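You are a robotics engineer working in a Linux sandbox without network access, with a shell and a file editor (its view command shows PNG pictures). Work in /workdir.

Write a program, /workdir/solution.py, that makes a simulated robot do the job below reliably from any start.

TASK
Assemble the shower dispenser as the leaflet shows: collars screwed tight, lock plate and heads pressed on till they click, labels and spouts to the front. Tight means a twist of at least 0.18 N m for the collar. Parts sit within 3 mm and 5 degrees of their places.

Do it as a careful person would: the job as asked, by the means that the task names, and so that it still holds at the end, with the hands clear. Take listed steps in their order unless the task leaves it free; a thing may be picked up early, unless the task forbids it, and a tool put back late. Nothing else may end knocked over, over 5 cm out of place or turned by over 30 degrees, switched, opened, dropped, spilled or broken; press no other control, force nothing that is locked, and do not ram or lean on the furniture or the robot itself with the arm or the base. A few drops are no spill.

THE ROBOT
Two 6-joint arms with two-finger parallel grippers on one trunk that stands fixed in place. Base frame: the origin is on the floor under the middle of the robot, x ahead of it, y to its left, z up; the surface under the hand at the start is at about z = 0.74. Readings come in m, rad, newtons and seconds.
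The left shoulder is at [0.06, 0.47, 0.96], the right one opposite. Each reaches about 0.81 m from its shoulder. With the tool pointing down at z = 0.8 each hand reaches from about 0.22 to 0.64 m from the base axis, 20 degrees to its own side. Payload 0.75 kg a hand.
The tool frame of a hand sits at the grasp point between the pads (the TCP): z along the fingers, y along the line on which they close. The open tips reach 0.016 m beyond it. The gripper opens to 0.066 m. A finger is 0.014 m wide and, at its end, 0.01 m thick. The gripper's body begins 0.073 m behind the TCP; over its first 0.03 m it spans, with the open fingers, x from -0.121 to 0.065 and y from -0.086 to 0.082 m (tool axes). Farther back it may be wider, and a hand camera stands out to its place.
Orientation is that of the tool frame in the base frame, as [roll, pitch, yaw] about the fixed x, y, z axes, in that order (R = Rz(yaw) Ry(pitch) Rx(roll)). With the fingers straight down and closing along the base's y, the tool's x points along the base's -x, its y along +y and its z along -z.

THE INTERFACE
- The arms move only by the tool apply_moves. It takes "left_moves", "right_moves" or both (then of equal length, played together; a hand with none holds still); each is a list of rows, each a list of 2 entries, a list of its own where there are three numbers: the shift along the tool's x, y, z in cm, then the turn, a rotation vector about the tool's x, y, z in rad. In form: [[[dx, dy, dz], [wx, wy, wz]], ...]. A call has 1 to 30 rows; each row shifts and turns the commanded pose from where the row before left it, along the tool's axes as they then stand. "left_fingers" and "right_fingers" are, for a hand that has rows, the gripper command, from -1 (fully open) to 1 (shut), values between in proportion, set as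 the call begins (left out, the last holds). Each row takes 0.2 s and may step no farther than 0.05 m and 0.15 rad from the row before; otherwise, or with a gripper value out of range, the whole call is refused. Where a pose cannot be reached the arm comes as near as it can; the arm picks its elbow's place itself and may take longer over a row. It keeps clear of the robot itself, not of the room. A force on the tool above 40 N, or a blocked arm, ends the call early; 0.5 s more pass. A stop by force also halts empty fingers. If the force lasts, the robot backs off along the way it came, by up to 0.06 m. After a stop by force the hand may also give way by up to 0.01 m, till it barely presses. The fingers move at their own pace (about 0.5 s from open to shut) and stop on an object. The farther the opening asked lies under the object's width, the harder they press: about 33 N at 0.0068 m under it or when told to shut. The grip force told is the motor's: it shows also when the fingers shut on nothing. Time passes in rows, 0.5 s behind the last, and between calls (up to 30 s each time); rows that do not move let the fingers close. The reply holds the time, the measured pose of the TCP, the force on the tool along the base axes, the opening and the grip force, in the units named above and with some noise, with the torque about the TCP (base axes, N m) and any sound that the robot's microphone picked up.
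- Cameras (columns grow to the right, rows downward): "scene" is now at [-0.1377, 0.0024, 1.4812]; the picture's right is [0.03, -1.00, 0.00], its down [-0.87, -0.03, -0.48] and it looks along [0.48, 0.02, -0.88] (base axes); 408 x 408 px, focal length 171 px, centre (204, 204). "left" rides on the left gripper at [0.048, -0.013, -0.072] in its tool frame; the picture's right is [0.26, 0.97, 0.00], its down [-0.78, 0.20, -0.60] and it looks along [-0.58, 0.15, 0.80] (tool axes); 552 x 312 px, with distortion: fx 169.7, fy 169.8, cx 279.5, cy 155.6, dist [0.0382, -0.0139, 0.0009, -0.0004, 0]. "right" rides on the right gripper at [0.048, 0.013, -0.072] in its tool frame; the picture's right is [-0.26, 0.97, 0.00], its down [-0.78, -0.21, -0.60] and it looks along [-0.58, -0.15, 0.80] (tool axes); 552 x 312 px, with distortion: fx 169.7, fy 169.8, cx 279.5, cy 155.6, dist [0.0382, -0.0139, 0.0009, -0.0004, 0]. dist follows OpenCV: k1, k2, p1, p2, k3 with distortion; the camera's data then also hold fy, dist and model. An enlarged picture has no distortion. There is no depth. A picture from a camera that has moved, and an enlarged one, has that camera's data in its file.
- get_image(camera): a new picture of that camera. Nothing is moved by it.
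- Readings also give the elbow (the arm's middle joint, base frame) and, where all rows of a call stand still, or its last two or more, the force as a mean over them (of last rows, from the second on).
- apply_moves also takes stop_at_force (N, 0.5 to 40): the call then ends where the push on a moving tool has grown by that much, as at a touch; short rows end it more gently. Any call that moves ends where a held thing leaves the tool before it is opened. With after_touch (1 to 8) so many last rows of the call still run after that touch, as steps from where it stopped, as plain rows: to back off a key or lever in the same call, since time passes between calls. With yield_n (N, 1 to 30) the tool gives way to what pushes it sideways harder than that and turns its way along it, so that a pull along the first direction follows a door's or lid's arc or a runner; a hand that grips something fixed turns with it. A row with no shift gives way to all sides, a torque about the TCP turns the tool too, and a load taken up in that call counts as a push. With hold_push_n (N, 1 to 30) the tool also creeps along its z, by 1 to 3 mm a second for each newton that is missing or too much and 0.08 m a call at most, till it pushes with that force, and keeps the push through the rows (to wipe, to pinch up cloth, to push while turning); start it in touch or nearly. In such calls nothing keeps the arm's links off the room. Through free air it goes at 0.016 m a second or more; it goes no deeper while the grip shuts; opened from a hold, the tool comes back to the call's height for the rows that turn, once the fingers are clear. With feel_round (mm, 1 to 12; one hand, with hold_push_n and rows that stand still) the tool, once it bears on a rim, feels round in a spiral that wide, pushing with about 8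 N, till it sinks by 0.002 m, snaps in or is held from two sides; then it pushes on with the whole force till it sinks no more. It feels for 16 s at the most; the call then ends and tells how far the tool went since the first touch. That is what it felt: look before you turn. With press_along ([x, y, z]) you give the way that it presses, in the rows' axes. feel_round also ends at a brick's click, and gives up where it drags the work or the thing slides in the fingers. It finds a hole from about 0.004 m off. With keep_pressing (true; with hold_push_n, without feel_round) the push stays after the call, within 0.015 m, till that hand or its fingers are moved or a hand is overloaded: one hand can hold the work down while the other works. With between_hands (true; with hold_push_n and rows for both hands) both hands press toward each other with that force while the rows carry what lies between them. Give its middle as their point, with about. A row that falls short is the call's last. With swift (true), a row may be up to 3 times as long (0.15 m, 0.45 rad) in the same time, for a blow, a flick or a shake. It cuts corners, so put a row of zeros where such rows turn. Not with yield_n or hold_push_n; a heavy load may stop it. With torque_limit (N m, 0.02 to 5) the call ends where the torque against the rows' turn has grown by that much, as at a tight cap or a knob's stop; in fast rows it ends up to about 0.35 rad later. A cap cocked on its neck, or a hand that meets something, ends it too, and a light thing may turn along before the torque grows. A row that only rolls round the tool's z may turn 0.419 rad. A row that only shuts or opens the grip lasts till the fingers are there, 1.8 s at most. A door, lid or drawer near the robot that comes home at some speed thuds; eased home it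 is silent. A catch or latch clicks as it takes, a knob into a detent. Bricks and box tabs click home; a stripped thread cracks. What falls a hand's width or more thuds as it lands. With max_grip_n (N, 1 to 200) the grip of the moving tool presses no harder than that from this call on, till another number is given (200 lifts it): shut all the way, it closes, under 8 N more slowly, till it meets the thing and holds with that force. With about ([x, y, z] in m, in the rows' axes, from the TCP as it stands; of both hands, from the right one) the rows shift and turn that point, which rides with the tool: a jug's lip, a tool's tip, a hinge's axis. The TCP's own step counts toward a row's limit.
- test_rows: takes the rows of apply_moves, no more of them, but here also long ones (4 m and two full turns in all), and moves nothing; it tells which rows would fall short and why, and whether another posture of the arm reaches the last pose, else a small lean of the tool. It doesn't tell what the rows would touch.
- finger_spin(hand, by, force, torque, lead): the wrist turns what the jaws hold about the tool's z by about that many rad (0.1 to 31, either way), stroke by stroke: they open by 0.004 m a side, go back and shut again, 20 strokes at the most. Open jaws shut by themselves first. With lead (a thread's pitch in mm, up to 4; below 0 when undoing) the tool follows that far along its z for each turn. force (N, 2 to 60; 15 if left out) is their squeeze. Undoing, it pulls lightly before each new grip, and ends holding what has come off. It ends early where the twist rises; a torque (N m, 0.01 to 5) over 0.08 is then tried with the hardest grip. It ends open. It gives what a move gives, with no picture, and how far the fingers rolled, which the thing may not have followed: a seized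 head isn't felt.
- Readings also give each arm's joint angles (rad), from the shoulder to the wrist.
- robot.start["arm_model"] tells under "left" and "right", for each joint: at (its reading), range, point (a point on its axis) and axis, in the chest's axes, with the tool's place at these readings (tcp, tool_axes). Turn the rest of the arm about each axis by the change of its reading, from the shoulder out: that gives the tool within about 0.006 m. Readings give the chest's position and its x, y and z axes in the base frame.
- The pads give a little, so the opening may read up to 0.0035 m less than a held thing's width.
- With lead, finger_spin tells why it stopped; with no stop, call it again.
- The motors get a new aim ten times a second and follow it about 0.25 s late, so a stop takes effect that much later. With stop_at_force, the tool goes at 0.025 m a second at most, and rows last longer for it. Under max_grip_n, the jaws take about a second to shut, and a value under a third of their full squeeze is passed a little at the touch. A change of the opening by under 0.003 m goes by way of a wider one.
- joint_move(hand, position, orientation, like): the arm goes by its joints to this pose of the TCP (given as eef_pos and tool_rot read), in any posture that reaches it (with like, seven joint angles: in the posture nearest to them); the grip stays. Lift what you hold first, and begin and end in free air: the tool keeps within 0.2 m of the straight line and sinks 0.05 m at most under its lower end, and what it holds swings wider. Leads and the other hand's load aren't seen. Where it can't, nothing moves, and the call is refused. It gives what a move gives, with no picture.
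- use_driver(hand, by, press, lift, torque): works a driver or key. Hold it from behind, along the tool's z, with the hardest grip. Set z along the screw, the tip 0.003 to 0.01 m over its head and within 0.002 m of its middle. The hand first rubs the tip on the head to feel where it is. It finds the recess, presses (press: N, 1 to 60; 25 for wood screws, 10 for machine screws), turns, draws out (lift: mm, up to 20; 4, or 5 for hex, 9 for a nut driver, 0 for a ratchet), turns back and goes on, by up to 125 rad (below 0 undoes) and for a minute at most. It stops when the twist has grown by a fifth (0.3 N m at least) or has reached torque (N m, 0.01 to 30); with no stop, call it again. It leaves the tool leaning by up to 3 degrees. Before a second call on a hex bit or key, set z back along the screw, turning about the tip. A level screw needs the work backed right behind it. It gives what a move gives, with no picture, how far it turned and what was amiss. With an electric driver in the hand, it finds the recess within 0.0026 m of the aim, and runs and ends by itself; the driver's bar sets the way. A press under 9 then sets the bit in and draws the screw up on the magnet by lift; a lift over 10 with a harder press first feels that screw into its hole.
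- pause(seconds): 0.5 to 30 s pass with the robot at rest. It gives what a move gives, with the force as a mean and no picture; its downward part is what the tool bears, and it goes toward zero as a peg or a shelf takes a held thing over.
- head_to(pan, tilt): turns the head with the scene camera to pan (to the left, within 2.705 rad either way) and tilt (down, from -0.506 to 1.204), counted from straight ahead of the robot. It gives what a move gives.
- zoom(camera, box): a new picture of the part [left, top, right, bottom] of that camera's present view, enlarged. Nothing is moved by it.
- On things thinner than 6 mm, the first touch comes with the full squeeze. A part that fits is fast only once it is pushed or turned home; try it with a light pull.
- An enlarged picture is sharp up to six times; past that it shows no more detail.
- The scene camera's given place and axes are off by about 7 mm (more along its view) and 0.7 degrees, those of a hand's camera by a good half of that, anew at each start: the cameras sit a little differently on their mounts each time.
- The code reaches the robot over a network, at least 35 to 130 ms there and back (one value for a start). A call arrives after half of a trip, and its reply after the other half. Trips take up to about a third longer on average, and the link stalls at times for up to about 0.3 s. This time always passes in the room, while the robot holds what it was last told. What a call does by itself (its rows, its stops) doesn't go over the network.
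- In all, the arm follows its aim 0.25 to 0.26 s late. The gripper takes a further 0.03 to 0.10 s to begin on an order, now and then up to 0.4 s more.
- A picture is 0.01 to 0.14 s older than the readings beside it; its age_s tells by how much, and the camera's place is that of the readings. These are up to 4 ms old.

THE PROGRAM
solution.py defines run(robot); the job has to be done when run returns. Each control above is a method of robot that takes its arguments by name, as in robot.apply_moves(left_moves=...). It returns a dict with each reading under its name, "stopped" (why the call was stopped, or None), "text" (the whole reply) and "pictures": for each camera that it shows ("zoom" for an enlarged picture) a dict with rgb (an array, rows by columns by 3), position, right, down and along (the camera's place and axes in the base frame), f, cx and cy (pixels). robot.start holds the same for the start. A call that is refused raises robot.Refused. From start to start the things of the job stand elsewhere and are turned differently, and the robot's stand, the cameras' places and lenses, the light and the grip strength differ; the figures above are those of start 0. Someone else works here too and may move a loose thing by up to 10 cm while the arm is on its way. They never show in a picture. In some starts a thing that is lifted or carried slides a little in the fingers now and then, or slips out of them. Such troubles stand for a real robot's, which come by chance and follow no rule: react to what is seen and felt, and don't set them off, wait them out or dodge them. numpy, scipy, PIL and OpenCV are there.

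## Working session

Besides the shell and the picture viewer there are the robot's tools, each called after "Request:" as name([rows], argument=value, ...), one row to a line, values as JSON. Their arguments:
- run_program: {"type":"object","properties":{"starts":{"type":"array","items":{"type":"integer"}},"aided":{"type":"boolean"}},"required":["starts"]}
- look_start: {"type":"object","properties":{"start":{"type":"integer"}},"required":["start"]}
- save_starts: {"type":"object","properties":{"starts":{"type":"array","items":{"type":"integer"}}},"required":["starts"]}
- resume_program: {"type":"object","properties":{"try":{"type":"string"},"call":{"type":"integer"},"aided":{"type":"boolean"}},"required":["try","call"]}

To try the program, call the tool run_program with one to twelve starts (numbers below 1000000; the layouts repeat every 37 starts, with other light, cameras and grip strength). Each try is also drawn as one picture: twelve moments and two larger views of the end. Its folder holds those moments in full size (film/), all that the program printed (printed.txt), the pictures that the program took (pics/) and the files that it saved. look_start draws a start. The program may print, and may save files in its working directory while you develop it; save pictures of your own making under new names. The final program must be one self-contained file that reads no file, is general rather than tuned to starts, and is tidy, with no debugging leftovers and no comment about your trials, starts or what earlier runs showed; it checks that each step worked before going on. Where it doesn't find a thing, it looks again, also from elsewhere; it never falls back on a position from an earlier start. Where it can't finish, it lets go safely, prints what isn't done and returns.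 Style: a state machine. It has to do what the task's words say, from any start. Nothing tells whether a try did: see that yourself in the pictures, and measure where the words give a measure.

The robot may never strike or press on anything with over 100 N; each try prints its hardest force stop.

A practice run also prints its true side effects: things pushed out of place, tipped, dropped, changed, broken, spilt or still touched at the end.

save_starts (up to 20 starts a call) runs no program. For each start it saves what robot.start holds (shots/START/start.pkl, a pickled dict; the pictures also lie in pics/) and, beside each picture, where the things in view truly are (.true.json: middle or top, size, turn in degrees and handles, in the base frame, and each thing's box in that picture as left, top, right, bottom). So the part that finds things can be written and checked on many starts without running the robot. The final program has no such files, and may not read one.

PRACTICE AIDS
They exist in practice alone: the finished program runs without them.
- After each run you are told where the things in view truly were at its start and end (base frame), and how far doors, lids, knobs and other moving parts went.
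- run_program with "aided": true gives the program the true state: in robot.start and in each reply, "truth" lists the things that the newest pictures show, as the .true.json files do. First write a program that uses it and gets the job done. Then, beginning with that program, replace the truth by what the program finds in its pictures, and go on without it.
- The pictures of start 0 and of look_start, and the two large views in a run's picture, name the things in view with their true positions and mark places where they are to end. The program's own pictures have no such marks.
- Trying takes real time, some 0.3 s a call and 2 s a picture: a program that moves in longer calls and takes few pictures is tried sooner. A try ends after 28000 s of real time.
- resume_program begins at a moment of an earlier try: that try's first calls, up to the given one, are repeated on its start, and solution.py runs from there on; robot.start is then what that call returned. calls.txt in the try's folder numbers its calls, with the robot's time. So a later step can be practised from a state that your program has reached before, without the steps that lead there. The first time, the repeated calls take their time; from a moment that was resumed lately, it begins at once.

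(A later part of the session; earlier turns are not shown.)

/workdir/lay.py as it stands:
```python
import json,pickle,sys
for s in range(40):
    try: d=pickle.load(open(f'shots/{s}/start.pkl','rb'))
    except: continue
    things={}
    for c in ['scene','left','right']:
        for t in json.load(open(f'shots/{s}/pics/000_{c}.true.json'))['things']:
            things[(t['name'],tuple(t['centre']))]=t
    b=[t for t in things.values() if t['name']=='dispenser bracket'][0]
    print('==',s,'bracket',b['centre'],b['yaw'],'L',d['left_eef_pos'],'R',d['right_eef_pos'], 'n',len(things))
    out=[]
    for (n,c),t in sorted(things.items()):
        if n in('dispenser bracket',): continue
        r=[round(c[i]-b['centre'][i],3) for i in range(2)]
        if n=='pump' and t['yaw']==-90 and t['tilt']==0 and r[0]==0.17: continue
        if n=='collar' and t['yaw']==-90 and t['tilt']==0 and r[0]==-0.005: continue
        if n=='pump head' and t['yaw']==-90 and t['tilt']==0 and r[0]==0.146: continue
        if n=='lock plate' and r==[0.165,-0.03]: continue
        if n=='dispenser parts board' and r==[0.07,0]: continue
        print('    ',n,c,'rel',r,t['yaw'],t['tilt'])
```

```bash
cd /workdir; sed -i "s/t\['yaw'\]/t.get('yaw')/g; s/t\['tilt'\]/t.get('tilt')/g; s/print('    ',n,c,'rel',r,t.get('yaw'),t.get('tilt'))/print('    ',n,c,'rel',r,t.get('yaw'),t.get('tilt'), t if 'yaw' not in t else '') if n!='leaflet' else print('     leaflet',r,t.get('yaw'))/" lay.py; sed -i "s/b\['yaw'\]/b.get('yaw')/" lay.py;  python3 lay.py
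```

```text
== 0 bracket [0.295, -0.01, 0.806] -90.0 L [0.2735, 0.0939, 1.0574] R [0.3683, -0.196, 1.0245] n 16
     body wash bottle (0.249, 0.365, 0.803) rel [-0.046, 0.375] 38.0 0 
     conditioner bottle (0.334, 0.373, 0.803) rel [0.039, 0.383] 80.0 0 
     leaflet [0.413, 0.032] -98.0
     pump head (0.478, -0.24, 0.758) rel [0.183, -0.23] 104.0 21 
     shampoo bottle (0.586, 0.184, 0.765) rel [0.291, 0.194] -156.0 90 
== 1 bracket [0.345, -0.06, 0.806] -90.0 L [0.3443, 0.0727, 1.0365] R [0.3327, -0.2535, 1.0959] n 15
     body wash bottle (0.267, 0.232, 0.803) rel [-0.078, 0.292] 12.0 0 
     collar (0.327, -0.317, 0.758) rel [-0.018, -0.257] 38.0 0 
     conditioner bottle (0.44, 0.076, 0.803) rel [0.095, 0.136] 80.0 0 
     shampoo bottle (0.329, 0.112, 0.803) rel [-0.016, 0.172] 126.0 0 
== 2 bracket [0.345, 0.09, 0.806] -90.0 L [0.3585, 0.2909, 1.065] R [0.3437, -0.0797, 1.0215] n 15
     body wash bottle (0.628, 0.292, 0.765) rel [0.283, 0.202] -60.0 90 
     conditioner bottle (0.261, 0.049, 0.803) rel [-0.084, -0.041] -44.0 0 
     shampoo bottle (0.49, 0.471, 0.803) rel [0.145, 0.381] 96.0 0 
== 3 bracket [0.395, -0.06, 0.806] -90.0 L [0.273, 0.6281, 1.0019] R [0.348, -0.2305, 1.0503] n 13
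     body wash bottle (0.389, 0.236, 0.803) rel [-0.006, 0.296] 40.0 0 
     collar (0.377, -0.254, 0.758) rel [-0.018, -0.194] -82.0 0 
     conditioner bottle (0.506, 0.134, 0.803) rel [0.111, 0.194] -11.0 0 
     pump head (0.56, -0.412, 0.76) rel [0.165, -0.352] -70.0 0 
     shampoo bottle (0.7, 0.247, 0.765) rel [0.305, 0.307] 119.0 90 
     yellow cloth (0.469, 0.465, 0.746) rel [0.074, 0.525] None None {'name': 'yellow cloth', 'centre': [0.469, 0.465, 0.746], 'corners': [[0.61, 0.383, 0.743], [0.602, 0.51, 0.745], [0.34, 0.55, 0.756], [0.361, 0.361, 0.743]], 'top_z': 0.759, 'box': [563, 46, 598, 123]}
== 4 bracket [0.295, 0.09, 0.806] -90.0 L [0.3089, 0.173, 1.0574] R [0.3468, -0.0593, 1.0284] n 16
     body wash bottle (0.265, 0.452, 0.803) rel [-0.03, 0.362] -136.0 0 
     collar (0.31, -0.102, 0.758) rel [0.015, -0.192] 122.0 0 
     conditioner bottle (0.408, 0.424, 0.803) rel [0.113, 0.334] 109.0 0 
     leaflet [0.38, 0.048] -83.0
     shampoo bottle (0.37, 0.267, 0.803) rel [0.075, 0.177] 155.0 0 
== 5 bracket [0.395, 0.04, 0.806] -90.0 L [0.3168, 0.1565, 1.0287] R [0.2731, -0.0929, 1.0654] n 15
     body wash bottle (0.349, 0.391, 0.803) rel [-0.046, 0.351] -69.0 0 
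     collar (0.375, -0.163, 0.758) rel [-0.02, -0.203] -63.0 0 
     collar (0.394, -0.225, 0.758) rel [-0.001, -0.265] -100.0 0 
     conditioner bottle (0.48, 0.335, 0.803) rel [0.085, 0.295] 137.0 0 
     shampoo bottle (0.334, 0.243, 0.803) rel [-0.061, 0.203] 171.0 0 
== 6 bracket [0.395, 0.09, 0.806] -90.0 L [0.3703, 0.2708, 1.0666] R [0.3483, -0.0501, 1.0122] n 15
     body wash bottle (0.668, 0.258, 0.777) rel [0.273, 0.168] -178.0 75 
     collar (0.372, -0.163, 0.758) rel [-0.023, -0.253] 120.0 0 
     collar (0.378, -0.106, 0.758) rel [-0.017, -0.196] -176.0 0 
     conditioner bottle (0.479, -0.029, 0.803) rel [0.084, -0.119] 81.0 0 
     shampoo bottle (0.501, 0.301, 0.803) rel [0.106, 0.211] 142.0 0 
== 7 bracket [0.395, -0.01, 0.806] -90.0 L [0.3142, 0.1617, 1.0523] R [0.3171, -0.1554, 1.0549] n 15
     body wash bottle (0.376, 0.166, 0.803) rel [-0.019, 0.176] 43.0 0 
     collar (0.371, -0.258, 0.758) rel [-0.024, -0.248] 151.0 0 
     conditioner bottle (0.475, 0.189, 0.803) rel [0.08, 0.199] 130.0 0 
     pump head (0.555, -0.273, 0.761) rel [0.16, -0.263] 77.0 13 
     shampoo bottle (0.443, 0.345, 0.803) rel [0.048, 0.355] 104.0 0 
== 8 bracket [0.395, 0.09, 0.806] -90.0 L [0.2748, 0.7603, 0.9911] R [0.3444, -0.0728, 0.968] n 14
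     body wash bottle (0.358, 0.37, 0.803) rel [-0.037, 0.28] -50.0 0 
     collar (0.402, -0.236, 0.758) rel [0.007, -0.326] 87.0 0 
     conditioner bottle (0.671, 0.112, 0.772) rel [0.276, 0.022] 89.0 82 
     pump head (0.548, -0.176, 0.762) rel [0.153, -0.266] 117.0 8 
     shampoo bottle (0.486, 0.35, 0.803) rel [0.091, 0.26] 162.0 0 
     yellow cloth (0.469, 0.615, 0.746) rel [0.074, 0.525] None None {'name': 'yellow cloth', 'centre': [0.469, 0.615, 0.746], 'corners': [[0.61, 0.533, 0.743], [0.602, 0.66, 0.745], [0.34, 0.7, 0.756], [0.361, 0.511, 0.743]], 'top_z': 0.759}
== 9 bracket [0.295, -0.06, 0.806] -90.0 L [0.3463, 0.0624, 1.0038] R [0.3036, -0.181, 1.0696] n 16
     body wash bottle (0.557, 0.222, 0.797) rel [0.262, 0.282] 154.0 15 
     collar (0.275, -0.36, 0.758) rel [-0.02, -0.3] 89.0 0 
     conditioner bottle (0.392, 0.099, 0.803) rel [0.097, 0.159] -119.0 0 
     leaflet [0.381, -0.069] -96.0
     shampoo bottle (0.31, 0.112, 0.803) rel [0.015, 0.172] 114.0 0 
== 10 bracket [0.295, -0.01, 0.806] -90.0 L [0.336, 0.1088, 1.0505] R [0.3075, -0.1742, 1.0827] n 15
     body wash bottle (0.445, 0.368, 0.803) rel [0.15, 0.378] 116.0 0 
     conditioner bottle (0.348, 0.158, 0.803) rel [0.053, 0.168] 123.0 0 
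     shampoo bottle (0.336, 0.237, 0.803) rel [0.041, 0.247] 110.0 0 
== 11 bracket [0.395, 0.14, 0.806] -90.0 L [0.2506, 0.7777, 1.0009] R [0.2835, -0.0508, 1.0633] n 13
     body wash bottle (0.712, 0.43, 0.765) rel [0.317, 0.29] 164.0 90 
     conditioner bottle (0.494, 0.391, 0.803) rel [0.099, 0.251] -54.0 0 
     pump head (0.535, -0.081, 0.76) rel [0.14, -0.221] 22.0 0 
     pump head (0.551, -0.223, 0.76) rel [0.156, -0.363] -17.0 95 
     shampoo bottle (0.416, 0.347, 0.803) rel [0.021, 0.207] 76.0 0 
     yellow cloth (0.469, 0.665, 0.746) rel [0.074, 0.525] None None {'name': 'yellow cloth', 'centre': [0.469, 0.665, 0.746], 'corners': [[0.61, 0.583, 0.743], [0.602, 0.71, 0.745], [0.34, 0.75, 0.756], [0.361, 0.561, 0.743]], 'top_z': 0.759, 'box': [561, 52, 598, 123]}
== 12 bracket [0.345, 0.09, 0.806] -90.0 L [0.4293, 0.3225, 1.0159] R [0.344, -0.0761, 0.9963] n 16
     body wash bottle (0.338, 0.261, 0.803) rel [-0.007, 0.171] -128.0 0 
     collar (0.339, -0.237, 0.758) rel [-0.006, -0.327] -130.0 0 
     collar (0.359, -0.154, 0.758) rel [0.014, -0.244] -96.0 0 
     conditioner bottle (0.42, 0.353, 0.803) rel [0.075, 0.263] 59.0 0 
     leaflet [0.419, 0.015] -89.0
     pump head (0.492, -0.128, 0.76) rel [0.147, -0.218] 148.0 0 
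     shampoo bottle (0.33, 0.405, 0.803) rel [-0.015, 0.315] -14.0 0 
     yellow cloth (0.419, 0.615, 0.746) rel [0.074, 0.525] None None {'name': 'yellow cloth', 'centre': [0.419, 0.615, 0.746], 'corners': [[0.56, 0.533, 0.743], [0.552, 0.66, 0.745], [0.29, 0.7, 0.756], [0.311, 0.511, 0.743]], 'top_z': 0.759, 'box': [550, 16, 596, 110]}
== 13 bracket [0.395, -0.06, 0.806] -90.0 L [0.2786, 0.6192, 0.9975] R [0.259, -0.128, 1.0881] n 15
     body wash bottle (0.47, 0.03, 0.803) rel [0.075, 0.09] 173.0 0 
     collar (0.401, -0.258, 0.758) rel [0.006, -0.198] 24.0 0 
     conditioner bottle (0.479, 0.196, 0.803) rel [0.084, 0.256] -64.0 0 
     shampoo bottle (0.335, 0.146, 0.803) rel [-0.06, 0.206] 17.0 0 
     yellow cloth (0.469, 0.465, 0.746) rel [0.074, 0.525] None None {'name': 'yellow cloth', 'centre': [0.469, 0.465, 0.746], 'corners': [[0.61, 0.383, 0.743], [0.602, 0.51, 0.745], [0.34, 0.55, 0.756], [0.361, 0.361, 0.743]], 'top_z': 0.759, 'box': [509, 12, 599, 135]}
== 14 bracket [0.445, 0.09, 0.806] -90.0 L [0.2787, 0.761, 1.0723] R [0.2856, -0.038, 1.0577] n 14
     body wash bottle (0.368, 0.465, 0.803) rel [-0.077, 0.375] 118.0 0 
     conditioner bottle (0.551, 0.268, 0.803) rel [0.106, 0.178] -147.0 0 
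     shampoo bottle (0.525, 0.389, 0.803) rel [0.08, 0.299] 111.0 0 
     yellow cloth (0.519, 0.615, 0.746) rel [0.074, 0.525] None None {'name': 'yellow cloth', 'centre': [0.519, 0.615, 0.746], 'corners': [[0.66, 0.533, 0.743], [0.652, 0.66, 0.745], [0.39, 0.7, 0.756], [0.411, 0.511, 0.743]], 'top_z': 0.759, 'box': [530, 62, 598, 127]}
== 15 bracket [0.395, -0.01, 0.806] -90.0 L [0.2533, 0.653, 1.0781] R [0.3156, -0.1588, 1.0577] n 13
     body wash bottle (0.605, 0.363, 0.803) rel [0.21, 0.373] 66.0 0 
     conditioner bottle (0.318, 0.181, 0.803) rel [-0.077, 0.191] -19.0 0 
     pump head (0.571, -0.361, 0.758) rel [0.176, -0.351] 106.0 24 
     shampoo bottle (0.324, 0.338, 0.803) rel [-0.071, 0.348] 29.0 0 
     yellow cloth (0.469, 0.515, 0.746) rel [0.074, 0.525] None None {'name': 'yellow cloth', 'centre': [0.469, 0.515, 0.746], 'corners': [[0.61, 0.433, 0.743], [0.602, 0.56, 0.745], [0.34, 0.6, 0.756], [0.361, 0.411, 0.743]], 'top_z': 0.759, 'box': [571, 29, 591, 86]}
== 16 bracket [0.345, 0.04, 0.806] -90.0 L [0.3264, 0.1343, 1.0125] R [0.3288, -0.126, 1.014] n 16
     body wash bottle (0.437, 0.307, 0.803) rel [0.092, 0.267] -177.0 0 
     conditioner bottle (0.435, -0.081, 0.803) rel [0.09, -0.121] -31.0 0 
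     leaflet [0.386, 0.05] -97.0
     pump head (0.474, -0.186, 0.76) rel [0.129, -0.226] -104.0 0 
     shampoo bottle (0.262, 0.153, 0.803) rel [-0.083, 0.113] -85.0 0 
== 17 bracket [0.295, 0.14, 0.806] -90.0 L [0.357, 0.2849, 1.0076] R [0.2883, -0.0167, 1.0464] n 16
     body wash bottle (0.385, 0.297, 0.803) rel [0.09, 0.157] 69.0 0 
     collar (0.275, -0.12, 0.758) rel [-0.02, -0.26] -98.0 0 
     collar (0.276, -0.191, 0.758) rel [-0.019, -0.331] 134.0 0 
     conditioner bottle (0.391, 0.214, 0.803) rel [0.096, 0.074] 7.0 0 
     leaflet [0.414, -0.011] -78.0
     pump head (0.44, -0.205, 0.76) rel [0.145, -0.345] -153.0 0 
     shampoo bottle (0.586, 0.398, 0.765) rel [0.291, 0.258] 3.0 90 
== 18 bracket [0.245, 0.04, 0.806] -90.0 L [0.3514, 0.226, 1.0776] R [0.3271, -0.1307, 0.995] n 16
     body wash bottle (0.548, 0.294, 0.765) rel [0.303, 0.254] -128.0 90 
     conditioner bottle (0.239, 0.216, 0.803) rel [-0.006, 0.176] -3.0 0 
     leaflet [0.418, -0.069] -98.0
     pump head (0.41, -0.303, 0.762) rel [0.165, -0.343] 127.0 9 
     pump head (0.417, -0.171, 0.76) rel [0.172, -0.211] 0.0 0 
     shampoo bottle (0.339, 0.306, 0.803) rel [0.094, 0.266] 2.0 0 
== 19 bracket [0.395, -0.01, 0.806] -90.0 L [0.3367, 0.7046, 1.0294] R [0.3297, -0.1253, 1.0456] n 15
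     body wash bottle (0.659, 0.252, 0.793) rel [0.264, 0.262] -119.0 0 
     conditioner bottle (0.486, -0.16, 0.803) rel [0.091, -0.15] -136.0 0 
     shampoo bottle (0.494, 0.174, 0.803) rel [0.099, 0.184] 161.0 0 
     yellow cloth (0.469, 0.515, 0.746) rel [0.074, 0.525] None None {'name': 'yellow cloth', 'centre': [0.469, 0.515, 0.746], 'corners': [[0.61, 0.433, 0.743], [0.602, 0.56, 0.745], [0.34, 0.6, 0.756], [0.361, 0.411, 0.743]], 'top_z': 0.759, 'box': [568, 45, 596, 108]}
== 20 bracket [0.395, 0.09, 0.806] -90.0 L [0.3325, 0.2532, 1.0605] R [0.3478, -0.0543, 0.9676] n 15
     body wash bottle (0.554, 0.464, 0.803) rel [0.159, 0.374] 101.0 0 
     collar (0.383, -0.218, 0.758) rel [-0.012, -0.308] -74.0 0 
     conditioner bottle (0.465, 0.386, 0.803) rel [0.07, 0.296] 126.0 0 
     shampoo bottle (0.347, 0.404, 0.803) rel [-0.048, 0.314] -23.0 0 
== 21 bracket [0.395, -0.06, 0.806] -90.0 L [0.281, 0.6188, 1.0768] R [0.3616, -0.2083, 1.0299] n 15
     body wash bottle (0.359, 0.248, 0.803) rel [-0.036, 0.308] 99.0 0 
     collar (0.4, -0.308, 0.758) rel [0.005, -0.248] -146.0 0 
     conditioner bottle (0.5, 0.104, 0.803) rel [0.105, 0.164] 175.0 0 
     shampoo bottle (0.666, 0.107, 0.784) rel [0.271, 0.167] 104.0 64 
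     yellow cloth (0.469, 0.465, 0.746) rel [0.074, 0.525] None None {'name': 'yellow cloth', 'centre': [0.469, 0.465, 0.746], 'corners': [[0.61, 0.383, 0.743], [0.602, 0.51, 0.745], [0.34, 0.55, 0.756], [0.361, 0.361, 0.743]], 'top_z': 0.759, 'box': [554, 7, 594, 100]}
== 22 bracket [0.395, 0.14, 0.806] -90.0 L [0.387, 0.2766, 1.041] R [0.3452, -0.0693, 0.9678] n 15
     body wash bottle (0.458, 0.375, 0.803) rel [0.063, 0.235] 38.0 0 
     conditioner bottle (0.363, 0.321, 0.803) rel [-0.032, 0.181] -86.0 0 
     shampoo bottle (0.485, 0.209, 0.803) rel [0.09, 0.069] 166.0 0 
== 23 bracket [0.295, -0.01, 0.806] -90.0 L [0.3382, 0.1015, 1.0189] R [0.2633, -0.1181, 1.0714] n 15
     body wash bottle (0.233, 0.33, 0.803) rel [-0.062, 0.34] 73.0 0 
     conditioner bottle (0.37, 0.234, 0.803) rel [0.075, 0.244] 108.0 0 
     leaflet [0.395, 0.041] -103.0
     shampoo bottle (0.378, 0.115, 0.803) rel [0.083, 0.125] 172.0 0 
== 24 bracket [0.295, 0.14, 0.806] -90.0 L [0.372, 0.3015, 1.0252] R [0.3485, -0.0478, 0.9672] n 16
     body wash bottle (0.518, 0.451, 0.803) rel [0.223, 0.311] -174.0 0 
     collar (0.288, -0.184, 0.758) rel [-0.007, -0.324] -18.0 0 
     conditioner bottle (0.373, 0.138, 0.803) rel [0.078, -0.002] -100.0 0 
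     leaflet [0.405, 0.001] -81.0
     pump head (0.436, -0.204, 0.758) rel [0.141, -0.344] -139.0 24 
     shampoo bottle (0.338, 0.41, 0.803) rel [0.043, 0.27] 25.0 0 
== 25 bracket [0.295, 0.04, 0.806] -90.0 L [0.4131, 0.2792, 1.0361] R [0.336, -0.1056, 1.0237] n 16
     body wash bottle (0.277, 0.227, 0.803) rel [-0.018, 0.187] 14.0 0 
     conditioner bottle (0.559, 0.354, 0.793) rel [0.264, 0.314] 174.0 0 
     pump head (0.468, -0.159, 0.758) rel [0.173, -0.199] -153.0 24 
     shampoo bottle (0.361, 0.3, 0.803) rel [0.066, 0.26] -163.0 0 
     yellow cloth (0.369, 0.565, 0.746) rel [0.074, 0.525] None None {'name': 'yellow cloth', 'centre': [0.369, 0.565, 0.746], 'corners': [[0.51, 0.483, 0.743], [0.502, 0.61, 0.745], [0.24, 0.65, 0.756], [0.261, 0.461, 0.743]], 'top_z': 0.759, 'box': [581, 52, 586, 69]}
== 26 bracket [0.395, -0.06, 0.806] -90.0 L [0.3486, 0.0507, 1.0198] R [0.4089, -0.2648, 1.0294] n 15
     body wash bottle (0.423, 0.252, 0.803) rel [0.028, 0.312] 71.0 0 
     collar (0.379, -0.312, 0.758) rel [-0.016, -0.252] 163.0 0 
     conditioner bottle (0.524, 0.311, 0.803) rel [0.129, 0.371] 176.0 0 
     shampoo bottle (0.484, 0.023, 0.803) rel [0.089, 0.083] 18.0 0 
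== 27 bracket [0.345, 0.04, 0.806] -90.0 L [0.3318, 0.1203, 1.0172] R [0.2739, -0.0897, 1.0673] n 15
     body wash bottle (0.295, 0.414, 0.803) rel [-0.05, 0.374] -10.0 0 
     conditioner bottle (0.266, 0.302, 0.803) rel [-0.079, 0.262] -54.0 0 
     pump head (0.531, -0.17, 0.758) rel [0.186, -0.21] 143.0 21 
     shampoo bottle (0.263, 0.06, 0.803) rel [-0.082, 0.02] -88.0 0 
== 28 bracket [0.345, 0.04, 0.806] -90.0 L [0.3577, 0.2153, 1.0558] R [0.3298, -0.1241, 1.0275] n 15
     body wash bottle (0.428, 0.325, 0.803) rel [0.083, 0.285] -113.0 0 
     collar (0.326, -0.294, 0.758) rel [-0.019, -0.334] 175.0 0 
     conditioner bottle (0.539, 0.409, 0.803) rel [0.194, 0.369] -74.0 0 
     shampoo bottle (0.617, 0.236, 0.791) rel [0.272, 0.196] -89.0 51 
== 29 bracket [0.345, -0.06, 0.806] -90.0 L [0.2852, 0.043, 1.0432] R [0.3697, -0.193, 1.0175] n 16
     body wash bottle (0.656, 0.191, 0.765) rel [0.311, 0.251] 74.0 90 
     collar (0.334, -0.363, 0.758) rel [-0.011, -0.303] 104.0 0 
     conditioner bottle (0.263, -0.087, 0.803) rel [-0.082, -0.027] 121.0 0 
     leaflet [0.408, -0.017] -87.0
     shampoo bottle (0.307, 0.161, 0.803) rel [-0.038, 0.221] -110.0 0 
== 30 bracket [0.395, -0.01, 0.806] -90.0 L [0.2687, 0.1062, 1.0787] R [0.2715, -0.0987, 1.0858] n 15
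     body wash bottle (0.486, 0.116, 0.803) rel [0.091, 0.126] -23.0 0 
     collar (0.407, -0.208, 0.758) rel [0.012, -0.198] -79.0 0 
     conditioner bottle (0.349, 0.163, 0.803) rel [-0.046, 0.173] 93.0 0 
     shampoo bottle (0.471, 0.32, 0.803) rel [0.076, 0.33] 11.0 0 
== 31 bracket [0.245, -0.01, 0.806] -90.0 L [0.3306, 0.124, 1.0504] R [0.3639, -0.2051, 1.0522] n 15
     body wash bottle (0.249, 0.361, 0.803) rel [0.004, 0.371] 153.0 0 
     conditioner bottle (0.369, 0.369, 0.803) rel [0.124, 0.379] 11.0 0 
     leaflet [0.403, 0.112] -102.0
     pump head (0.373, -0.283, 0.76) rel [0.128, -0.273] -45.0 0 
     shampoo bottle (0.354, 0.237, 0.803) rel [0.109, 0.247] -160.0 0 
== 32 bracket [0.395, 0.04, 0.806] -90.0 L [0.3522, 0.2246, 1.0532] R [0.3417, -0.0868, 1.0314] n 15
     body wash bottle (0.465, 0.23, 0.803) rel [0.07, 0.19] 69.0 0 
     conditioner bottle (0.352, 0.258, 0.803) rel [-0.043, 0.218] -1.0 0 
     shampoo bottle (0.372, 0.397, 0.803) rel [-0.023, 0.357] -98.0 0 
== 33 bracket [0.245, 0.04, 0.806] -90.0 L [0.349, 0.2306, 1.0812] R [0.2704, -0.1005, 1.084] n 16
     body wash bottle (0.33, 0.34, 0.803) rel [0.085, 0.3] -73.0 0 
     collar (0.223, -0.273, 0.758) rel [-0.022, -0.313] 3.0 0 
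     conditioner bottle (0.341, 0.139, 0.803) rel [0.096, 0.099] 106.0 0 
     leaflet [0.377, 0.042] -82.0
     pump head (0.435, -0.16, 0.758) rel [0.19, -0.2] 94.0 21 
     shampoo bottle (0.266, 0.236, 0.803) rel [0.021, 0.196] -64.0 0 
== 34 bracket [0.295, 0.04, 0.806] -90.0 L [0.3145, 0.1606, 1.0499] R [0.3855, -0.1586, 0.969] n 16
     body wash bottle (0.367, 0.224, 0.803) rel [0.072, 0.184] -91.0 0 
     collar (0.275, -0.166, 0.758) rel [-0.02, -0.206] -88.0 0 
     collar (0.28, -0.292, 0.758) rel [-0.015, -0.332] 34.0 0 
     conditioner bottle (0.405, 0.303, 0.803) rel [0.11, 0.263] 154.0 0 
     leaflet [0.392, 0.047] -97.0
     pump head (0.467, -0.231, 0.76) rel [0.172, -0.271] -124.0 0 
     shampoo bottle (0.293, 0.243, 0.803) rel [-0.002, 0.203] -176.0 0 
== 35 bracket [0.295, -0.06, 0.806] -90.0 L [0.2846, 0.0454, 1.0467] R [0.3265, -0.3108, 1.0084] n 16
     body wash bottle (0.255, 0.129, 0.803) rel [-0.04, 0.189] 161.0 0 
     collar (0.301, -0.242, 0.758) rel [0.006, -0.182] 151.0 0 
     collar (0.304, -0.312, 0.758) rel [0.009, -0.252] 82.0 0 
     conditioner bottle (0.405, 0.159, 0.803) rel [0.11, 0.219] 66.0 0 
     leaflet [0.386, -0.074] -93.0
     shampoo bottle (0.382, -0.09, 0.803) rel [0.087, -0.03] 65.0 0 
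== 36 bracket [0.345, 0.04, 0.806] -90.0 L [0.3579, 0.2149, 1.0222] R [0.3394, -0.096, 1.0299] n 15
     body wash bottle (0.411, 0.334, 0.803) rel [0.066, 0.294] 84.0 0 
     collar (0.355, -0.224, 0.758) rel [0.01, -0.264] 0.0 0 
     conditioner bottle (0.431, 0.245, 0.803) rel [0.086, 0.205] -127.0 0 
     pump head (0.501, -0.247, 0.761) rel [0.156, -0.287] 86.0 13 
     shampoo bottle (0.301, 0.34, 0.803) rel [-0.044, 0.3] 33.0 0 
== 37 bracket [0.295, -0.01, 0.806] -90.0 L [0.3356, 0.1089, 1.0493] R [0.311, -0.1664, 1.0858] n 16
     body wash bottle (0.249, 0.365, 0.803) rel [-0.046, 0.375] 38.0 0 
     conditioner bottle (0.334, 0.373, 0.803) rel [0.039, 0.383] 80.0 0 
     leaflet [0.413, 0.032] -98.0
     pump head (0.478, -0.24, 0.758) rel [0.183, -0.23] 104.0 21 
     shampoo bottle (0.586, 0.184, 0.765) rel [0.291, 0.194] -156.0 90 
== 38 bracket [0.345, -0.06, 0.806] -90.0 L [0.3463, 0.0624, 1.0156] R [0.374, -0.2942, 1.0414] n 15
     body wash bottle (0.267, 0.232, 0.803) rel [-0.078, 0.292] 12.0 0 
     collar (0.327, -0.317, 0.758) rel [-0.018, -0.257] 38.0 0 
     conditioner bottle (0.44, 0.076, 0.803) rel [0.095, 0.136] 80.0 0 
     shampoo bottle (0.329, 0.112, 0.803) rel [-0.016, 0.172] 126.0 0 
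== 39 bracket [0.345, 0.09, 0.806] -90.0 L [0.4265, 0.346, 1.0637] R [0.3421, -0.0822, 0.9676] n 16
     body wash bottle (0.628, 0.292, 0.765) rel [0.283, 0.202] -60.0 90 
     conditioner bottle (0.261, 0.049, 0.803) rel [-0.084, -0.041] -44.0 0 
     shampoo bottle (0.49, 0.471, 0.803) rel [0.145, 0.381] 96.0 0 
     yellow cloth (0.419, 0.615, 0.746) rel [0.074, 0.525] None None {'name': 'yellow cloth', 'centre': [0.419, 0.615, 0.746], 'corners': [[0.56, 0.533, 0.743], [0.552, 0.66, 0.745], [0.29, 0.7, 0.756], [0.311, 0.511, 0.743]], 'top_z': 0.759}
```

```bash
cd /workdir; cat > solution.py <<'E'
import numpy as np, json
from scipy.spatial.transform import Rotation as Rot
from PIL import Image

def pose(r,h):
    return np.array(r[h+'_eef_pos']), Rot.from_euler('xyz', r[h+'_tool_rot'])

def rows(p0,R0,p1,R1,step=0.04,ang=0.12):
    rv=(R0.inv()*R1).as_rotvec()
    n=int(max(1,np.ceil(np.linalg.norm(p1-p0)/step),np.ceil(np.linalg.norm(rv)/ang)))
    out=[];R=R0
    for i in range(n):
        d=R.inv().apply((p1-p0)/n)*100
        out.append([list(map(float,d)),list(map(float,rv/n))])
        R=R*Rot.from_rotvec(rv/n)
    return out

def run(robot):
    r=robot.start
    print(dir(robot))
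    for t in r.get('truth',[]): print(t)
    down=Rot.from_euler('xyz',[np.pi,0,np.pi])
    for h,s in(('left',1),('right',-1)):
        p,R=pose(r,h)
        r=robot.apply_moves(**{h+'_moves':rows(p,R,np.array([0.30,s*0.62,1.08]),down)})
        print(r['text']); print(r.keys(), r['pictures'].keys())
    r=robot.head_to(pan=0,tilt=0.8)
    print(r['text']); print(r['pictures'].keys())
    pic=r['pictures']['scene'] if 'scene' in r['pictures'] else robot.get_image(camera='scene')['pictures']['scene']
    def proj(P):
        d=np.array(P)-pic['position']
        return pic['cx']+pic['f']*d@pic['right']/(d@pic['along']), pic['cy']+pic['f']*d@pic['down']/(d@pic['along'])
    for P,w in [([0.708,0.022,0.873],50),([0.708,0.12,0.93],22),([0.708,-0.08,0.93],22),([0.68,0.12,0.82],22),([0.68,-0.08,0.82],22),([0.365,-0.01,0.78],100),([0.295,-0.01,0.8],34),([0.46,0.23,0.8],34),([0.37,-0.27,0.76],34),([0.29,0.37,0.8],34),([0.46,-0.04,0.76],34)]:
        u,v=proj(P)
        z=robot.zoom(camera='scene',box=[int(u-w),int(v-w),int(u+w),int(v+w)])
        print(z['text'], {k:(v if k!='rgb' else v.shape) for k,v in z['pictures']['zoom'].items()})
E
```

```text
(no output)
```

Request:
run_program(starts=[0], aided=true)

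```text
start 0: the program ran to its end; ended at 9 s after 15 calls; force stops 0; side effects: none; picture: runs/004_start0/film.png
truly, at the start (base frame, m): shampoo bottle middle [0.586, 0.184, 0.765], turned -156.0 degrees; pump middle [0.465, 0.29, 0.816], turned -90.0 degrees; conditioner bottle middle [0.334, 0.373, 0.803], turned 80.0 degrees; pump middle [0.465, 0.23, 0.816], turned -90.0 degrees; body wash bottle middle [0.249, 0.365, 0.803], turned 38.0 degrees; pump middle [0.465, 0.17, 0.816], turned -90.0 degrees; collar middle [0.29, -0.205, 0.758], turned -90.0 degrees; pump head middle [0.478, -0.24, 0.758], turned 104.0 degrees; collar middle [0.29, -0.265, 0.758], turned -90.0 degrees; pump head middle [0.441, -0.285, 0.772], turned -90.0 degrees; collar middle [0.29, -0.325, 0.758], turned -90.0 degrees; pump head middle [0.441, -0.345, 0.772], turned -90.0 degrees; lock plate middle [0.46, -0.04, 0.766], turned -90.0 degrees; dispenser bracket middle [0.295, -0.01, 0.806], turned -90.0 degrees; dispenser parts board middle [0.365, -0.01, 0.792], turned -90.0 degrees; leaflet middle [0.708, 0.022, 0.873], turned -98.0 degrees
truly, at the end (base frame, m): shampoo bottle middle [0.586, 0.184, 0.765], turned -156.0 degrees; conditioner bottle middle [0.334, 0.373, 0.803], turned 80.0 degrees; pump middle [0.465, 0.23, 0.816], turned -90.0 degrees; body wash bottle middle [0.249, 0.365, 0.803], turned 38.0 degrees; pump middle [0.465, 0.17, 0.816], turned -90.0 degrees; collar middle [0.29, -0.205, 0.758], turned -90.0 degrees; pump head middle [0.478, -0.24, 0.758], turned 104.0 degrees; collar middle [0.29, -0.265, 0.758], turned -90.0 degrees; pump head middle [0.441, -0.285, 0.772], turned -90.0 degrees; collar middle [0.29,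 -0.325, 0.758], turned -90.0 degrees; pump head middle [0.441, -0.345, 0.772], turned -90.0 degrees; lock plate middle [0.46, -0.04, 0.766], turned -90.0 degrees; yellow cloth middle [0.369, 0.515, 0.746]
021]), 'right': array([ 4.e-04, -1.e+00,  0.e+00]), 'down': array([-7.166e-01, -3.000e-04, -6.975e-01]), 'along': array([ 6.975e-01,  3.000e-04, -7.166e-01]), 'f': 1584.4, 'cx': 389.5, 'cy': 361.6, 'age_s': 0.02, 'rgb': (408, 408, 3)}
9.27 times; it has an f, cx and cy of its own {'position': array([-0.1207,  0.    ,  1.5021]), 'right': array([ 4.e-04, -1.e+00,  0.e+00]), 'down': array([-7.166e-01, -3.000e-04, -6.975e-01]), 'along': array([ 6.975e-01,  3.000e-04, -7.166e-01]), 'f': 1584.4, 'cx': 83.5, 'cy': 352.4, 'age_s': 0.044, 'rgb': (408, 408, 3)}
2.04 times; it has an f, cx and cy of its own {'position': array([-0.1207,  0.    ,  1.5021]), 'right': array([ 4.e-04, -1.e+00,  0.e+00]), 'down': array([-7.166e-01, -3.000e-04, -6.975e-01]), 'along': array([ 6.975e-01,  3.000e-04, -7.166e-01]), 'f': 348.6, 'cx': 199.9, 'cy': 140.8, 'age_s': 0.043, 'rgb': (408, 408, 3)}
6.00 times; it has an f, cx and cy of its own {'position': array([-0.1207,  0.    ,  1.5021]), 'right': array([ 4.e-04, -1.e+00,  0.e+00]), 'down': array([-7.166e-01, -3.000e-04, -6.975e-01]), 'along': array([ 6.975e-01,  3.000e-04, -7.166e-01]), 'f': 1025.2, 'cx': 192.0, 'cy': -42.0, 'age_s': 0.023, 'rgb': (408, 408, 3)}
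6.00 times; it has an f, cx and cy of its own {'position': array([-0.1207,  0.    ,  1.5021]), 'right': array([ 4.e-04, -1.e+00,  0.e+00]), 'down': array([-7.166e-01, -3.000e-04, -6.975e-01]), 'along': array([ 6.975e-01,  3.000e-04, -7.166e-01]), 'f': 1025.2, 'cx': 468.0, 'cy': 126.0, 'age_s': 0.047, 'rgb': (408, 408, 3)}
6.00 times; it has an f, cx and cy of its own {'position': array([-0.1207,  0.    ,  1.5021]), 'right': array([ 4.e-04, -1.e+00,  0.e+00]), 'down': array([-7.166e-01, -3.000e-04, -6.975e-01]), 'along': array([ 6.975e-01,  3.000e-04, -7.166e-01]), 'f': 1025.2, 'cx': -108.0, 'cy': 12.0, 'age_s': 0.023, 'rgb': (408, 408, 3)}
6.00 times; it has an f, cx and cy of its own {'position': array([-0.1207,  0.    ,  1.5021]), 'right': array([ 4.e-04, -1.e+00,  0.e+00]), 'down': array([-7.166e-01, -3.000e-04, -6.975e-01]), 'along': array([ 6.975e-01,  3.000e-04, -7.166e-01]), 'f': 1025.2, 'cx': 690.0, 'cy': -48.0, 'age_s': 0.033, 'rgb': (408, 408, 3)}
6.00 times; it has an f, cx and cy of its own {'position': array([-0.1207,  0.    ,  1.5021]), 'right': array([ 4.e-04, -1.e+00,  0.e+00]), 'down': array([-7.166e-01, -3.000e-04, -6.975e-01]), 'along': array([ 6.975e-01,  3.000e-04, -7.166e-01]), 'f': 1025.2, 'cx': 162.0, 'cy': 96.0, 'age_s': 0.023, 'rgb': (408, 408, 3)}
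```

```bash
cd /workdir; ls -R runs/004_start0; cat runs/004_start0/calls.txt; head -c 9000 runs/004_start0/printed.txt
```

```text
runs/004_start0:
calls.txt
film
film.png
pics
printed.txt
solution.py

runs/004_start0/film:
00_0s.png
01_0s.png
02_6s.png
03_6s.png
04_6s.png
05_6s.png
06_8s.png
07_8s.png
08_8s.png
09_8s.png
10_9s.png
11_9s.png

runs/004_start0/pics:
000_left.json
000_left.png
000_right.json
000_right.png
000_scene.json
000_scene.png
005_scene.json
005_scene.png
006_zoom.json
006_zoom.png
007_zoom.json
007_zoom.png
008_zoom.json
008_zoom.png
009_zoom.json
009_zoom.png
010_zoom.json
010_zoom.png
011_zoom.json
011_zoom.png
012_zoom.json
012_zoom.png
013_zoom.json
013_zoom.png
014_zoom.json
014_zoom.png
015_zoom.json
015_zoom.png
016_zoom.json
016_zoom.png
1 3.4 s apply_moves
2 6.2 s apply_moves
3 7.5 s head_to
4 7.5 s get_image
5 7.7 s zoom
6 7.8 s zoom
7 7.8 s zoom
8 8.0 s zoom
9 8.0 s zoom
10 8.1 s zoom
11 8.2 s zoom
12 8.3 s zoom
13 8.4 s zoom
14 8.5 s zoom
15 8.6 s zoom
['Refused', '__class__', '__delattr__', '__dict__', '__dir__', '__doc__', '__eq__', '__firstlineno__', '__format__', '__ge__', '__getattr__', '__getattribute__', '__getstate__', '__gt__', '__hash__', '__init__', '__init_subclass__', '__le__', '__lt__', '__module__', '__ne__', '__new__', '__reduce__', '__reduce_ex__', '__repr__', '__setattr__', '__sizeof__', '__static_attributes__', '__str__', '__subclasshook__', '__weakref__', '_answer', '_n', 'start']
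{'name': 'shampoo bottle', 'centre': [0.586, 0.184, 0.765], 'size': [0.05, 0.05, 0.106], 'yaw': -156.0, 'tilt': 90, 'foot_top_z': [0.74, 0.79]}
{'name': 'pump', 'centre': [0.465, 0.29, 0.816], 'size': [0.023, 0.023, 0.12], 'yaw': -90.0, 'tilt': 0, 'foot_top_z': [0.756, 0.876]}
{'name': 'conditioner bottle', 'centre': [0.334, 0.373, 0.803], 'size': [0.05, 0.05, 0.106], 'yaw': 80.0, 'tilt': 0, 'foot_top_z': [0.75, 0.856]}
{'name': 'pump', 'centre': [0.465, 0.23, 0.816], 'size': [0.023, 0.023, 0.12], 'yaw': -90.0, 'tilt': 0, 'foot_top_z': [0.756, 0.876]}
{'name': 'body wash bottle', 'centre': [0.249, 0.365, 0.803], 'size': [0.05, 0.05, 0.106], 'yaw': 38.0, 'tilt': 0, 'foot_top_z': [0.75, 0.856]}
{'name': 'pump', 'centre': [0.465, 0.17, 0.816], 'size': [0.023, 0.023, 0.12], 'yaw': -90.0, 'tilt': 0, 'foot_top_z': [0.756, 0.876]}
{'name': 'collar', 'centre': [0.29, -0.205, 0.758], 'size': [0.032, 0.03, 0.016], 'yaw': -90.0, 'tilt': 0, 'foot_top_z': [0.75, 0.766]}
{'name': 'pump head', 'centre': [0.478, -0.24, 0.758], 'size': [0.025, 0.053, 0.021], 'yaw': 104.0, 'tilt': 21, 'foot_top_z': [0.738, 0.777]}
{'name': 'collar', 'centre': [0.29, -0.265, 0.758], 'size': [0.032, 0.03, 0.016], 'yaw': -90.0, 'tilt': 0, 'foot_top_z': [0.75, 0.766]}
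{'name': 'pump head', 'centre': [0.441, -0.285, 0.772], 'size': [0.025, 0.053, 0.021], 'yaw': -90.0, 'tilt': 0, 'foot_top_z': [0.762, 0.783]}
{'name': 'collar', 'centre': [0.29, -0.325, 0.758], 'size': [0.032, 0.03, 0.016], 'yaw': -90.0, 'tilt': 0, 'foot_top_z': [0.75, 0.766]}
{'name': 'pump head', 'centre': [0.441, -0.345, 0.772], 'size': [0.025, 0.053, 0.021], 'yaw': -90.0, 'tilt': 0, 'foot_top_z': [0.762, 0.783]}
{'name': 'lock plate', 'centre': [0.46, -0.04, 0.766], 'size': [0.238, 0.046, 0.005], 'yaw': -90.0, 'tilt': 0, 'foot_top_z': [0.764, 0.769]}
{'name': 'dispenser bracket', 'centre': [0.295, -0.01, 0.806], 'size': [0.24, 0.07, 0.112], 'yaw': -90.0, 'tilt': 0, 'foot_top_z': [0.75, 0.862]}
{'name': 'dispenser parts board', 'centre': [0.365, -0.01, 0.792], 'size': [0.78, 0.31, 0.104], 'yaw': -90.0, 'tilt': 0, 'foot_top_z': [0.74, 0.844]}
{'name': 'leaflet', 'centre': [0.708, 0.022, 0.873], 'size': [0.42, 0.193, 0.265], 'yaw': -98.0, 'tilt': 0, 'foot_top_z': [0.74, 1.005]}
time: 3.4
left_eef_pos: [0.2976, 0.6189, 1.0745]
left_tool_rot: [-3.119, -0.012, 3.14]
left_ft_force: [-6.8, -4.0, -5.5]
left_moment: [-0.06, 0.25, 0.06]
left_width: 0.0661
left_grip_force: 0.1
left_joint angles: [-0.567, -0.246, 0.0, 1.787, 0.012, 1.623, -0.571]
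left_elbow: [0.0488, 0.463, 1.2634]
right_eef_pos: [0.3685, -0.196, 1.0246]
right_tool_rot: [-3.133, -0.011, -3.136]
right_ft_force: [-0.9, -2.0, -1.4]
right_moment: [0.13, 0.02, 0.0]
right_width: 0.0659
right_grip_force: 0.0
right_joint angles: [0.726, 0.192, 0.0, 1.44, 0.0, 1.522, 0.721]
right_elbow: [0.146, -0.3917, 1.2443]
left joints allow a turn about the tool's z of: [2.443, -3.491]
chest position: [-0.0001, 0.0, 0.96]
chest axes: [[1.0, 0.0, 0.0], [0.0, 1.0, 0.0], [0.0, 0.0, 1.0]]
head pan, tilt: [0.035, 1.066]
dict_keys(['stopped', 'text', 'time', 'left_eef_pos', 'left_tool_rot', 'left_ft_force', 'left_moment', 'left_width', 'left_grip_force', 'left_joint angles', 'left_elbow', 'right_eef_pos', 'right_tool_rot', 'right_ft_force', 'right_moment', 'right_width', 'right_grip_force', 'right_joint angles', 'right_elbow', "left joints allow a turn about the tool's z of", 'chest position', 'chest axes', 'head pan, tilt', 'truth', 'pictures']) dict_keys([])
time: 6.2
left_eef_pos: [0.2982, 0.6192, 1.0753]
left_tool_rot: [-3.121, -0.01, 3.14]
left_ft_force: [-5.8, -5.0, -4.7]
left_moment: [-0.03, 0.18, 0.01]
left_width: 0.0661
left_grip_force: 0.0
left_joint angles: [-0.569, -0.243, 0.0, 1.784, 0.012, 1.623, -0.571]
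left_elbow: [0.0481, 0.4599, 1.2657]
right_eef_pos: [0.296, -0.618, 1.0745]
right_tool_rot: [3.128, 0.0, 3.14]
right_ft_force: [-6.5, 3.5, -5.7]
right_moment: [-0.23, -0.22, -0.03]
right_width: 0.0659
right_grip_force: 0.0
right_joint angles: [-0.569, -0.26, 0.0, 1.801, 0.012, 1.609, -0.567]
right_elbow: [0.0421, -0.46, 1.2636]
right joints allow a turn about the tool's z of: [3.491, -2.443]
chest position: [-0.0001, 0.0, 0.96]
chest axes: [[1.0, 0.0, 0.0], [0.0, 1.0, 0.0], [0.0, 0.0, 1.0]]
head pan, tilt: [0.035, 1.066]
dict_keys(['stopped', 'text', 'time', 'left_eef_pos', 'left_tool_rot', 'left_ft_force', 'left_moment', 'left_width', 'left_grip_force', 'left_joint angles', 'left_elbow', 'right_eef_pos', 'right_tool_rot', 'right_ft_force', 'right_moment', 'right_width', 'right_grip_force', 'right_joint angles', 'right_elbow', "right joints allow a turn about the tool's z of", 'chest position', 'chest axes', 'head pan, tilt', 'truth', 'pictures']) dict_keys([])
time: 7.5
left_eef_pos: [0.2984, 0.6193, 1.0754]
left_tool_rot: [-3.121, -0.008, 3.14]
left_ft_force: [-5.6, -3.6, -3.5]
left_moment: [-0.04, 0.17, 0.04]
left_width: 0.0661
left_grip_force: 0.0
left_joint angles: [-0.569, -0.243, 0.0, 1.782, 0.012, 1.623, -0.571]
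left_elbow: [0.0481, 0.4599, 1.2657]
right_eef_pos: [0.2964, -0.6182, 1.0747]
right_tool_rot: [3.128, 0.002, 3.14]
right_ft_force: [-5.7, 4.1, -6.4]
right_moment: [-0.3, -0.21, -0.05]
right_width: 0.0659
right_grip_force: 0.0
right_joint angles: [-0.569, -0.258, 0.0, 1.799, 0.012, 1.609, -0.569]
right_elbow: [0.0465, -0.4598, 1.2643]
chest position: [-0.0001, 0.0, 0.96]
chest axes: [[1.0, 0.0, 0.0], [0.0, 1.0, 0.0], [0.0, 0.0, 1.0]]
head pan, tilt: [0.0, 0.799]
dict_keys([])
4.08 times; it has an f, cx and cy of its own {'position': array([-0.1207,  0.    ,  1.5021]), 'right': array([ 4.e-04, -1.e+00,  0.e+00]), 'down': array([-7.166e-01, -3.000e-04, -6.975e-01]), 'along': array([ 6.975e-01,  3.000e-04, -7.166e-01]), 'f': 697.1, 'cx': 220.3, 'cy': 310.1, 'age_s': 0.031, 'rgb': (408, 408, 3)}
9.27 times; it has an f, cx and cy of its own {'position': array([-0.1207,  0.    ,  1.5021]), 'right': array([ 4.e-04, -1.e+00,  0.e+00]), 'down': array([-7.166e-01, -3.000e-04, -6.975e-01]), 'along': array([ 6.975e-01,  3.000e-04, -7.166e-01]), 'f': 1584.4, 'cx': 398.7, 'cy': 519.3, 'age_s': 0.021, 'rgb': (408, 408, 3)}
9.27 times; it has an f, cx and cy of its own {'position': array([-0.1207,  0.    ,  1.5021]), 'right': array([ 4.e-04, -1.e+00,  0.e+00]), 'down': array([-7.166e-01, -3.000e-04, -6.975e-01]), 'along': array([ 6.975e-01,  3.000e-04, -7.166e-01]), 'f': 1584.4, 'cx': 83.5, 'cy': 519.3, 'age_s': 0.02, 'rgb': (408, 408, 3)}
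9.27 times; it has an f, cx and cy of its own {'position': array([-0.1207,  0.    ,  1.5021]), 'right': array([ 4.e-04, -1.e+00,  0.e+00]), 'down': array([-7.166e-01, -3.000e-04, -6.975e-01]), 'along': array([ 6.975e-01,  3.000e-04, -7.166e-01]), 'f': 1584.4, 'cx': 389.5, 'cy': 361.6, 'age_s': 0.02, 'rgb': (408, 408, 3)}
9.27 times; it has an f, cx and cy of its own {'position': array([-0.1207,  0.    ,  1.5021]), 'right': array([ 4.e-04, -1.e+00,  0.e+00]), 'down': array([-7.166e-01, -3.000e-04, -6.975e-01]), 'along': array([ 6.975e-01,  3.000e-04, -7.166e-01]), 'f': 1584.4, 'cx': 83.5, 'cy': 352.4, 'age_s': 0.044, 'rgb': (408, 408, 3)}
2.04 times; it has an f, cx and cy of its own {'position': array([-0.1207,  0.    ,  1.5021]), 'right': array([ 4.e-04, -1.e+00,  0.e+00]), 'down': array([-7.166e-01, -3.000e-04, -6.975e-01]), 'along': array([ 6.975e-01,  3.000e-04, -7.166e-01]), 'f': 348.6, 'cx': 199.9, 'cy': 140.8, 'age_s': 0.043, 'rgb': (408, 408, 3)}
6.00 times; it has an f, cx and cy of its own {'position': array([-0.1207,  0.    ,  1.5021]), 'right': array([ 4.e-04, -1.e+00,  0.e+00]), 'down': array([-7.166e-01, -3.000e-04, -6.975e-01]), 'along': array([ 6.975e-01,  3.000e-04, -7.166e-01]), 'f': 1025.2, 'cx': 192.0, 'cy': -42.0, 'age_s': 0.023, 'rgb': (408, 408, 3)}
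6.00 times; it has an f, cx and cy of its own {'position': array([-0.1207,  0.    ,  1.5021]), 'right': array([ 4.e-04, -1.e+00,  0.e+00]), 'down': array([-7.166e-01, -3.000e-04, -6.975e-01]), 'along': array([ 6.975e-01,  3.000e-04, -7.166e-01]), 'f': 1025.2, 'cx': 468.0, 'cy': 126.0, 'age_s': 0.047, 'rgb': (408, 408, 3)}
6.00 times; it has an f, cx and cy of its own {'position': array([-0.1207,  0.    ,  1.5021]), 'right': array([ 4.e-04, -1.e+00,  0.e+00]), 'down': array([-7.166e-01, -3.000e-04, -6.975e-01]), 'along': array([ 6.975e-01,  3.000e-04, -7.166e-01]), 'f': 1025.2, 'cx': -108.0, 'cy': 12.0, 'age_s': 0.023, 'rgb': (408, 408, 3)}
6.00 times; it has an f, cx and cy of its own {'position': array([-0.1207,  0.    ,  1.5021]), 'right': array([ 4.e-04, -1.e+00,  0.e+00]), 'down': array([-7.166e-01, -3
```

```bash
cd /workdir; cat > mont.py <<'E'
import sys
from PIL import Image, ImageDraw
def mont(files,out,cols,scale=1.0):
    ims=[Image.open(f).convert('RGB') for f in files]
    w=max(i.width for i in ims);h=max(i.height for i in ims)
    w=int(w*scale);h=int(h*scale)
    rows=(len(ims)+cols-1)//cols
    M=Image.new('RGB',(w*cols,h*rows))
    for k,(i,f) in enumerate(zip(ims,files)):
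        i=i.resize((int(i.width*scale),int(i.height*scale)),Image.LANCZOS)
        ImageDraw.Draw(i).text((2,2),f.split('/')[-1],fill=(255,255,0))
        M.paste(i,((k%cols)*w,(k//cols)*h))
    M.save(out)
if __name__=='__main__':
    mont(sys.argv[4:],sys.argv[1],int(sys.argv[2]),float(sys.argv[3]))
E
mkdir -p v; P=runs/004_start0/pics; python3 mont.py v/a.png 2 1.7 $P/007_zoom.png $P/008_zoom.png $P/009_zoom.png $P/010_zoom.png;  python3 mont.py v/b.png 3 1.3 $P/011_zoom.png $P/012_zoom.png $P/013_zoom.png $P/014_zoom.png $P/015_zoom.png $P/016_zoom.png; python3 mont.py v/c.png 1 2.5 $P/006_zoom.png
```

```text
(no output)
```

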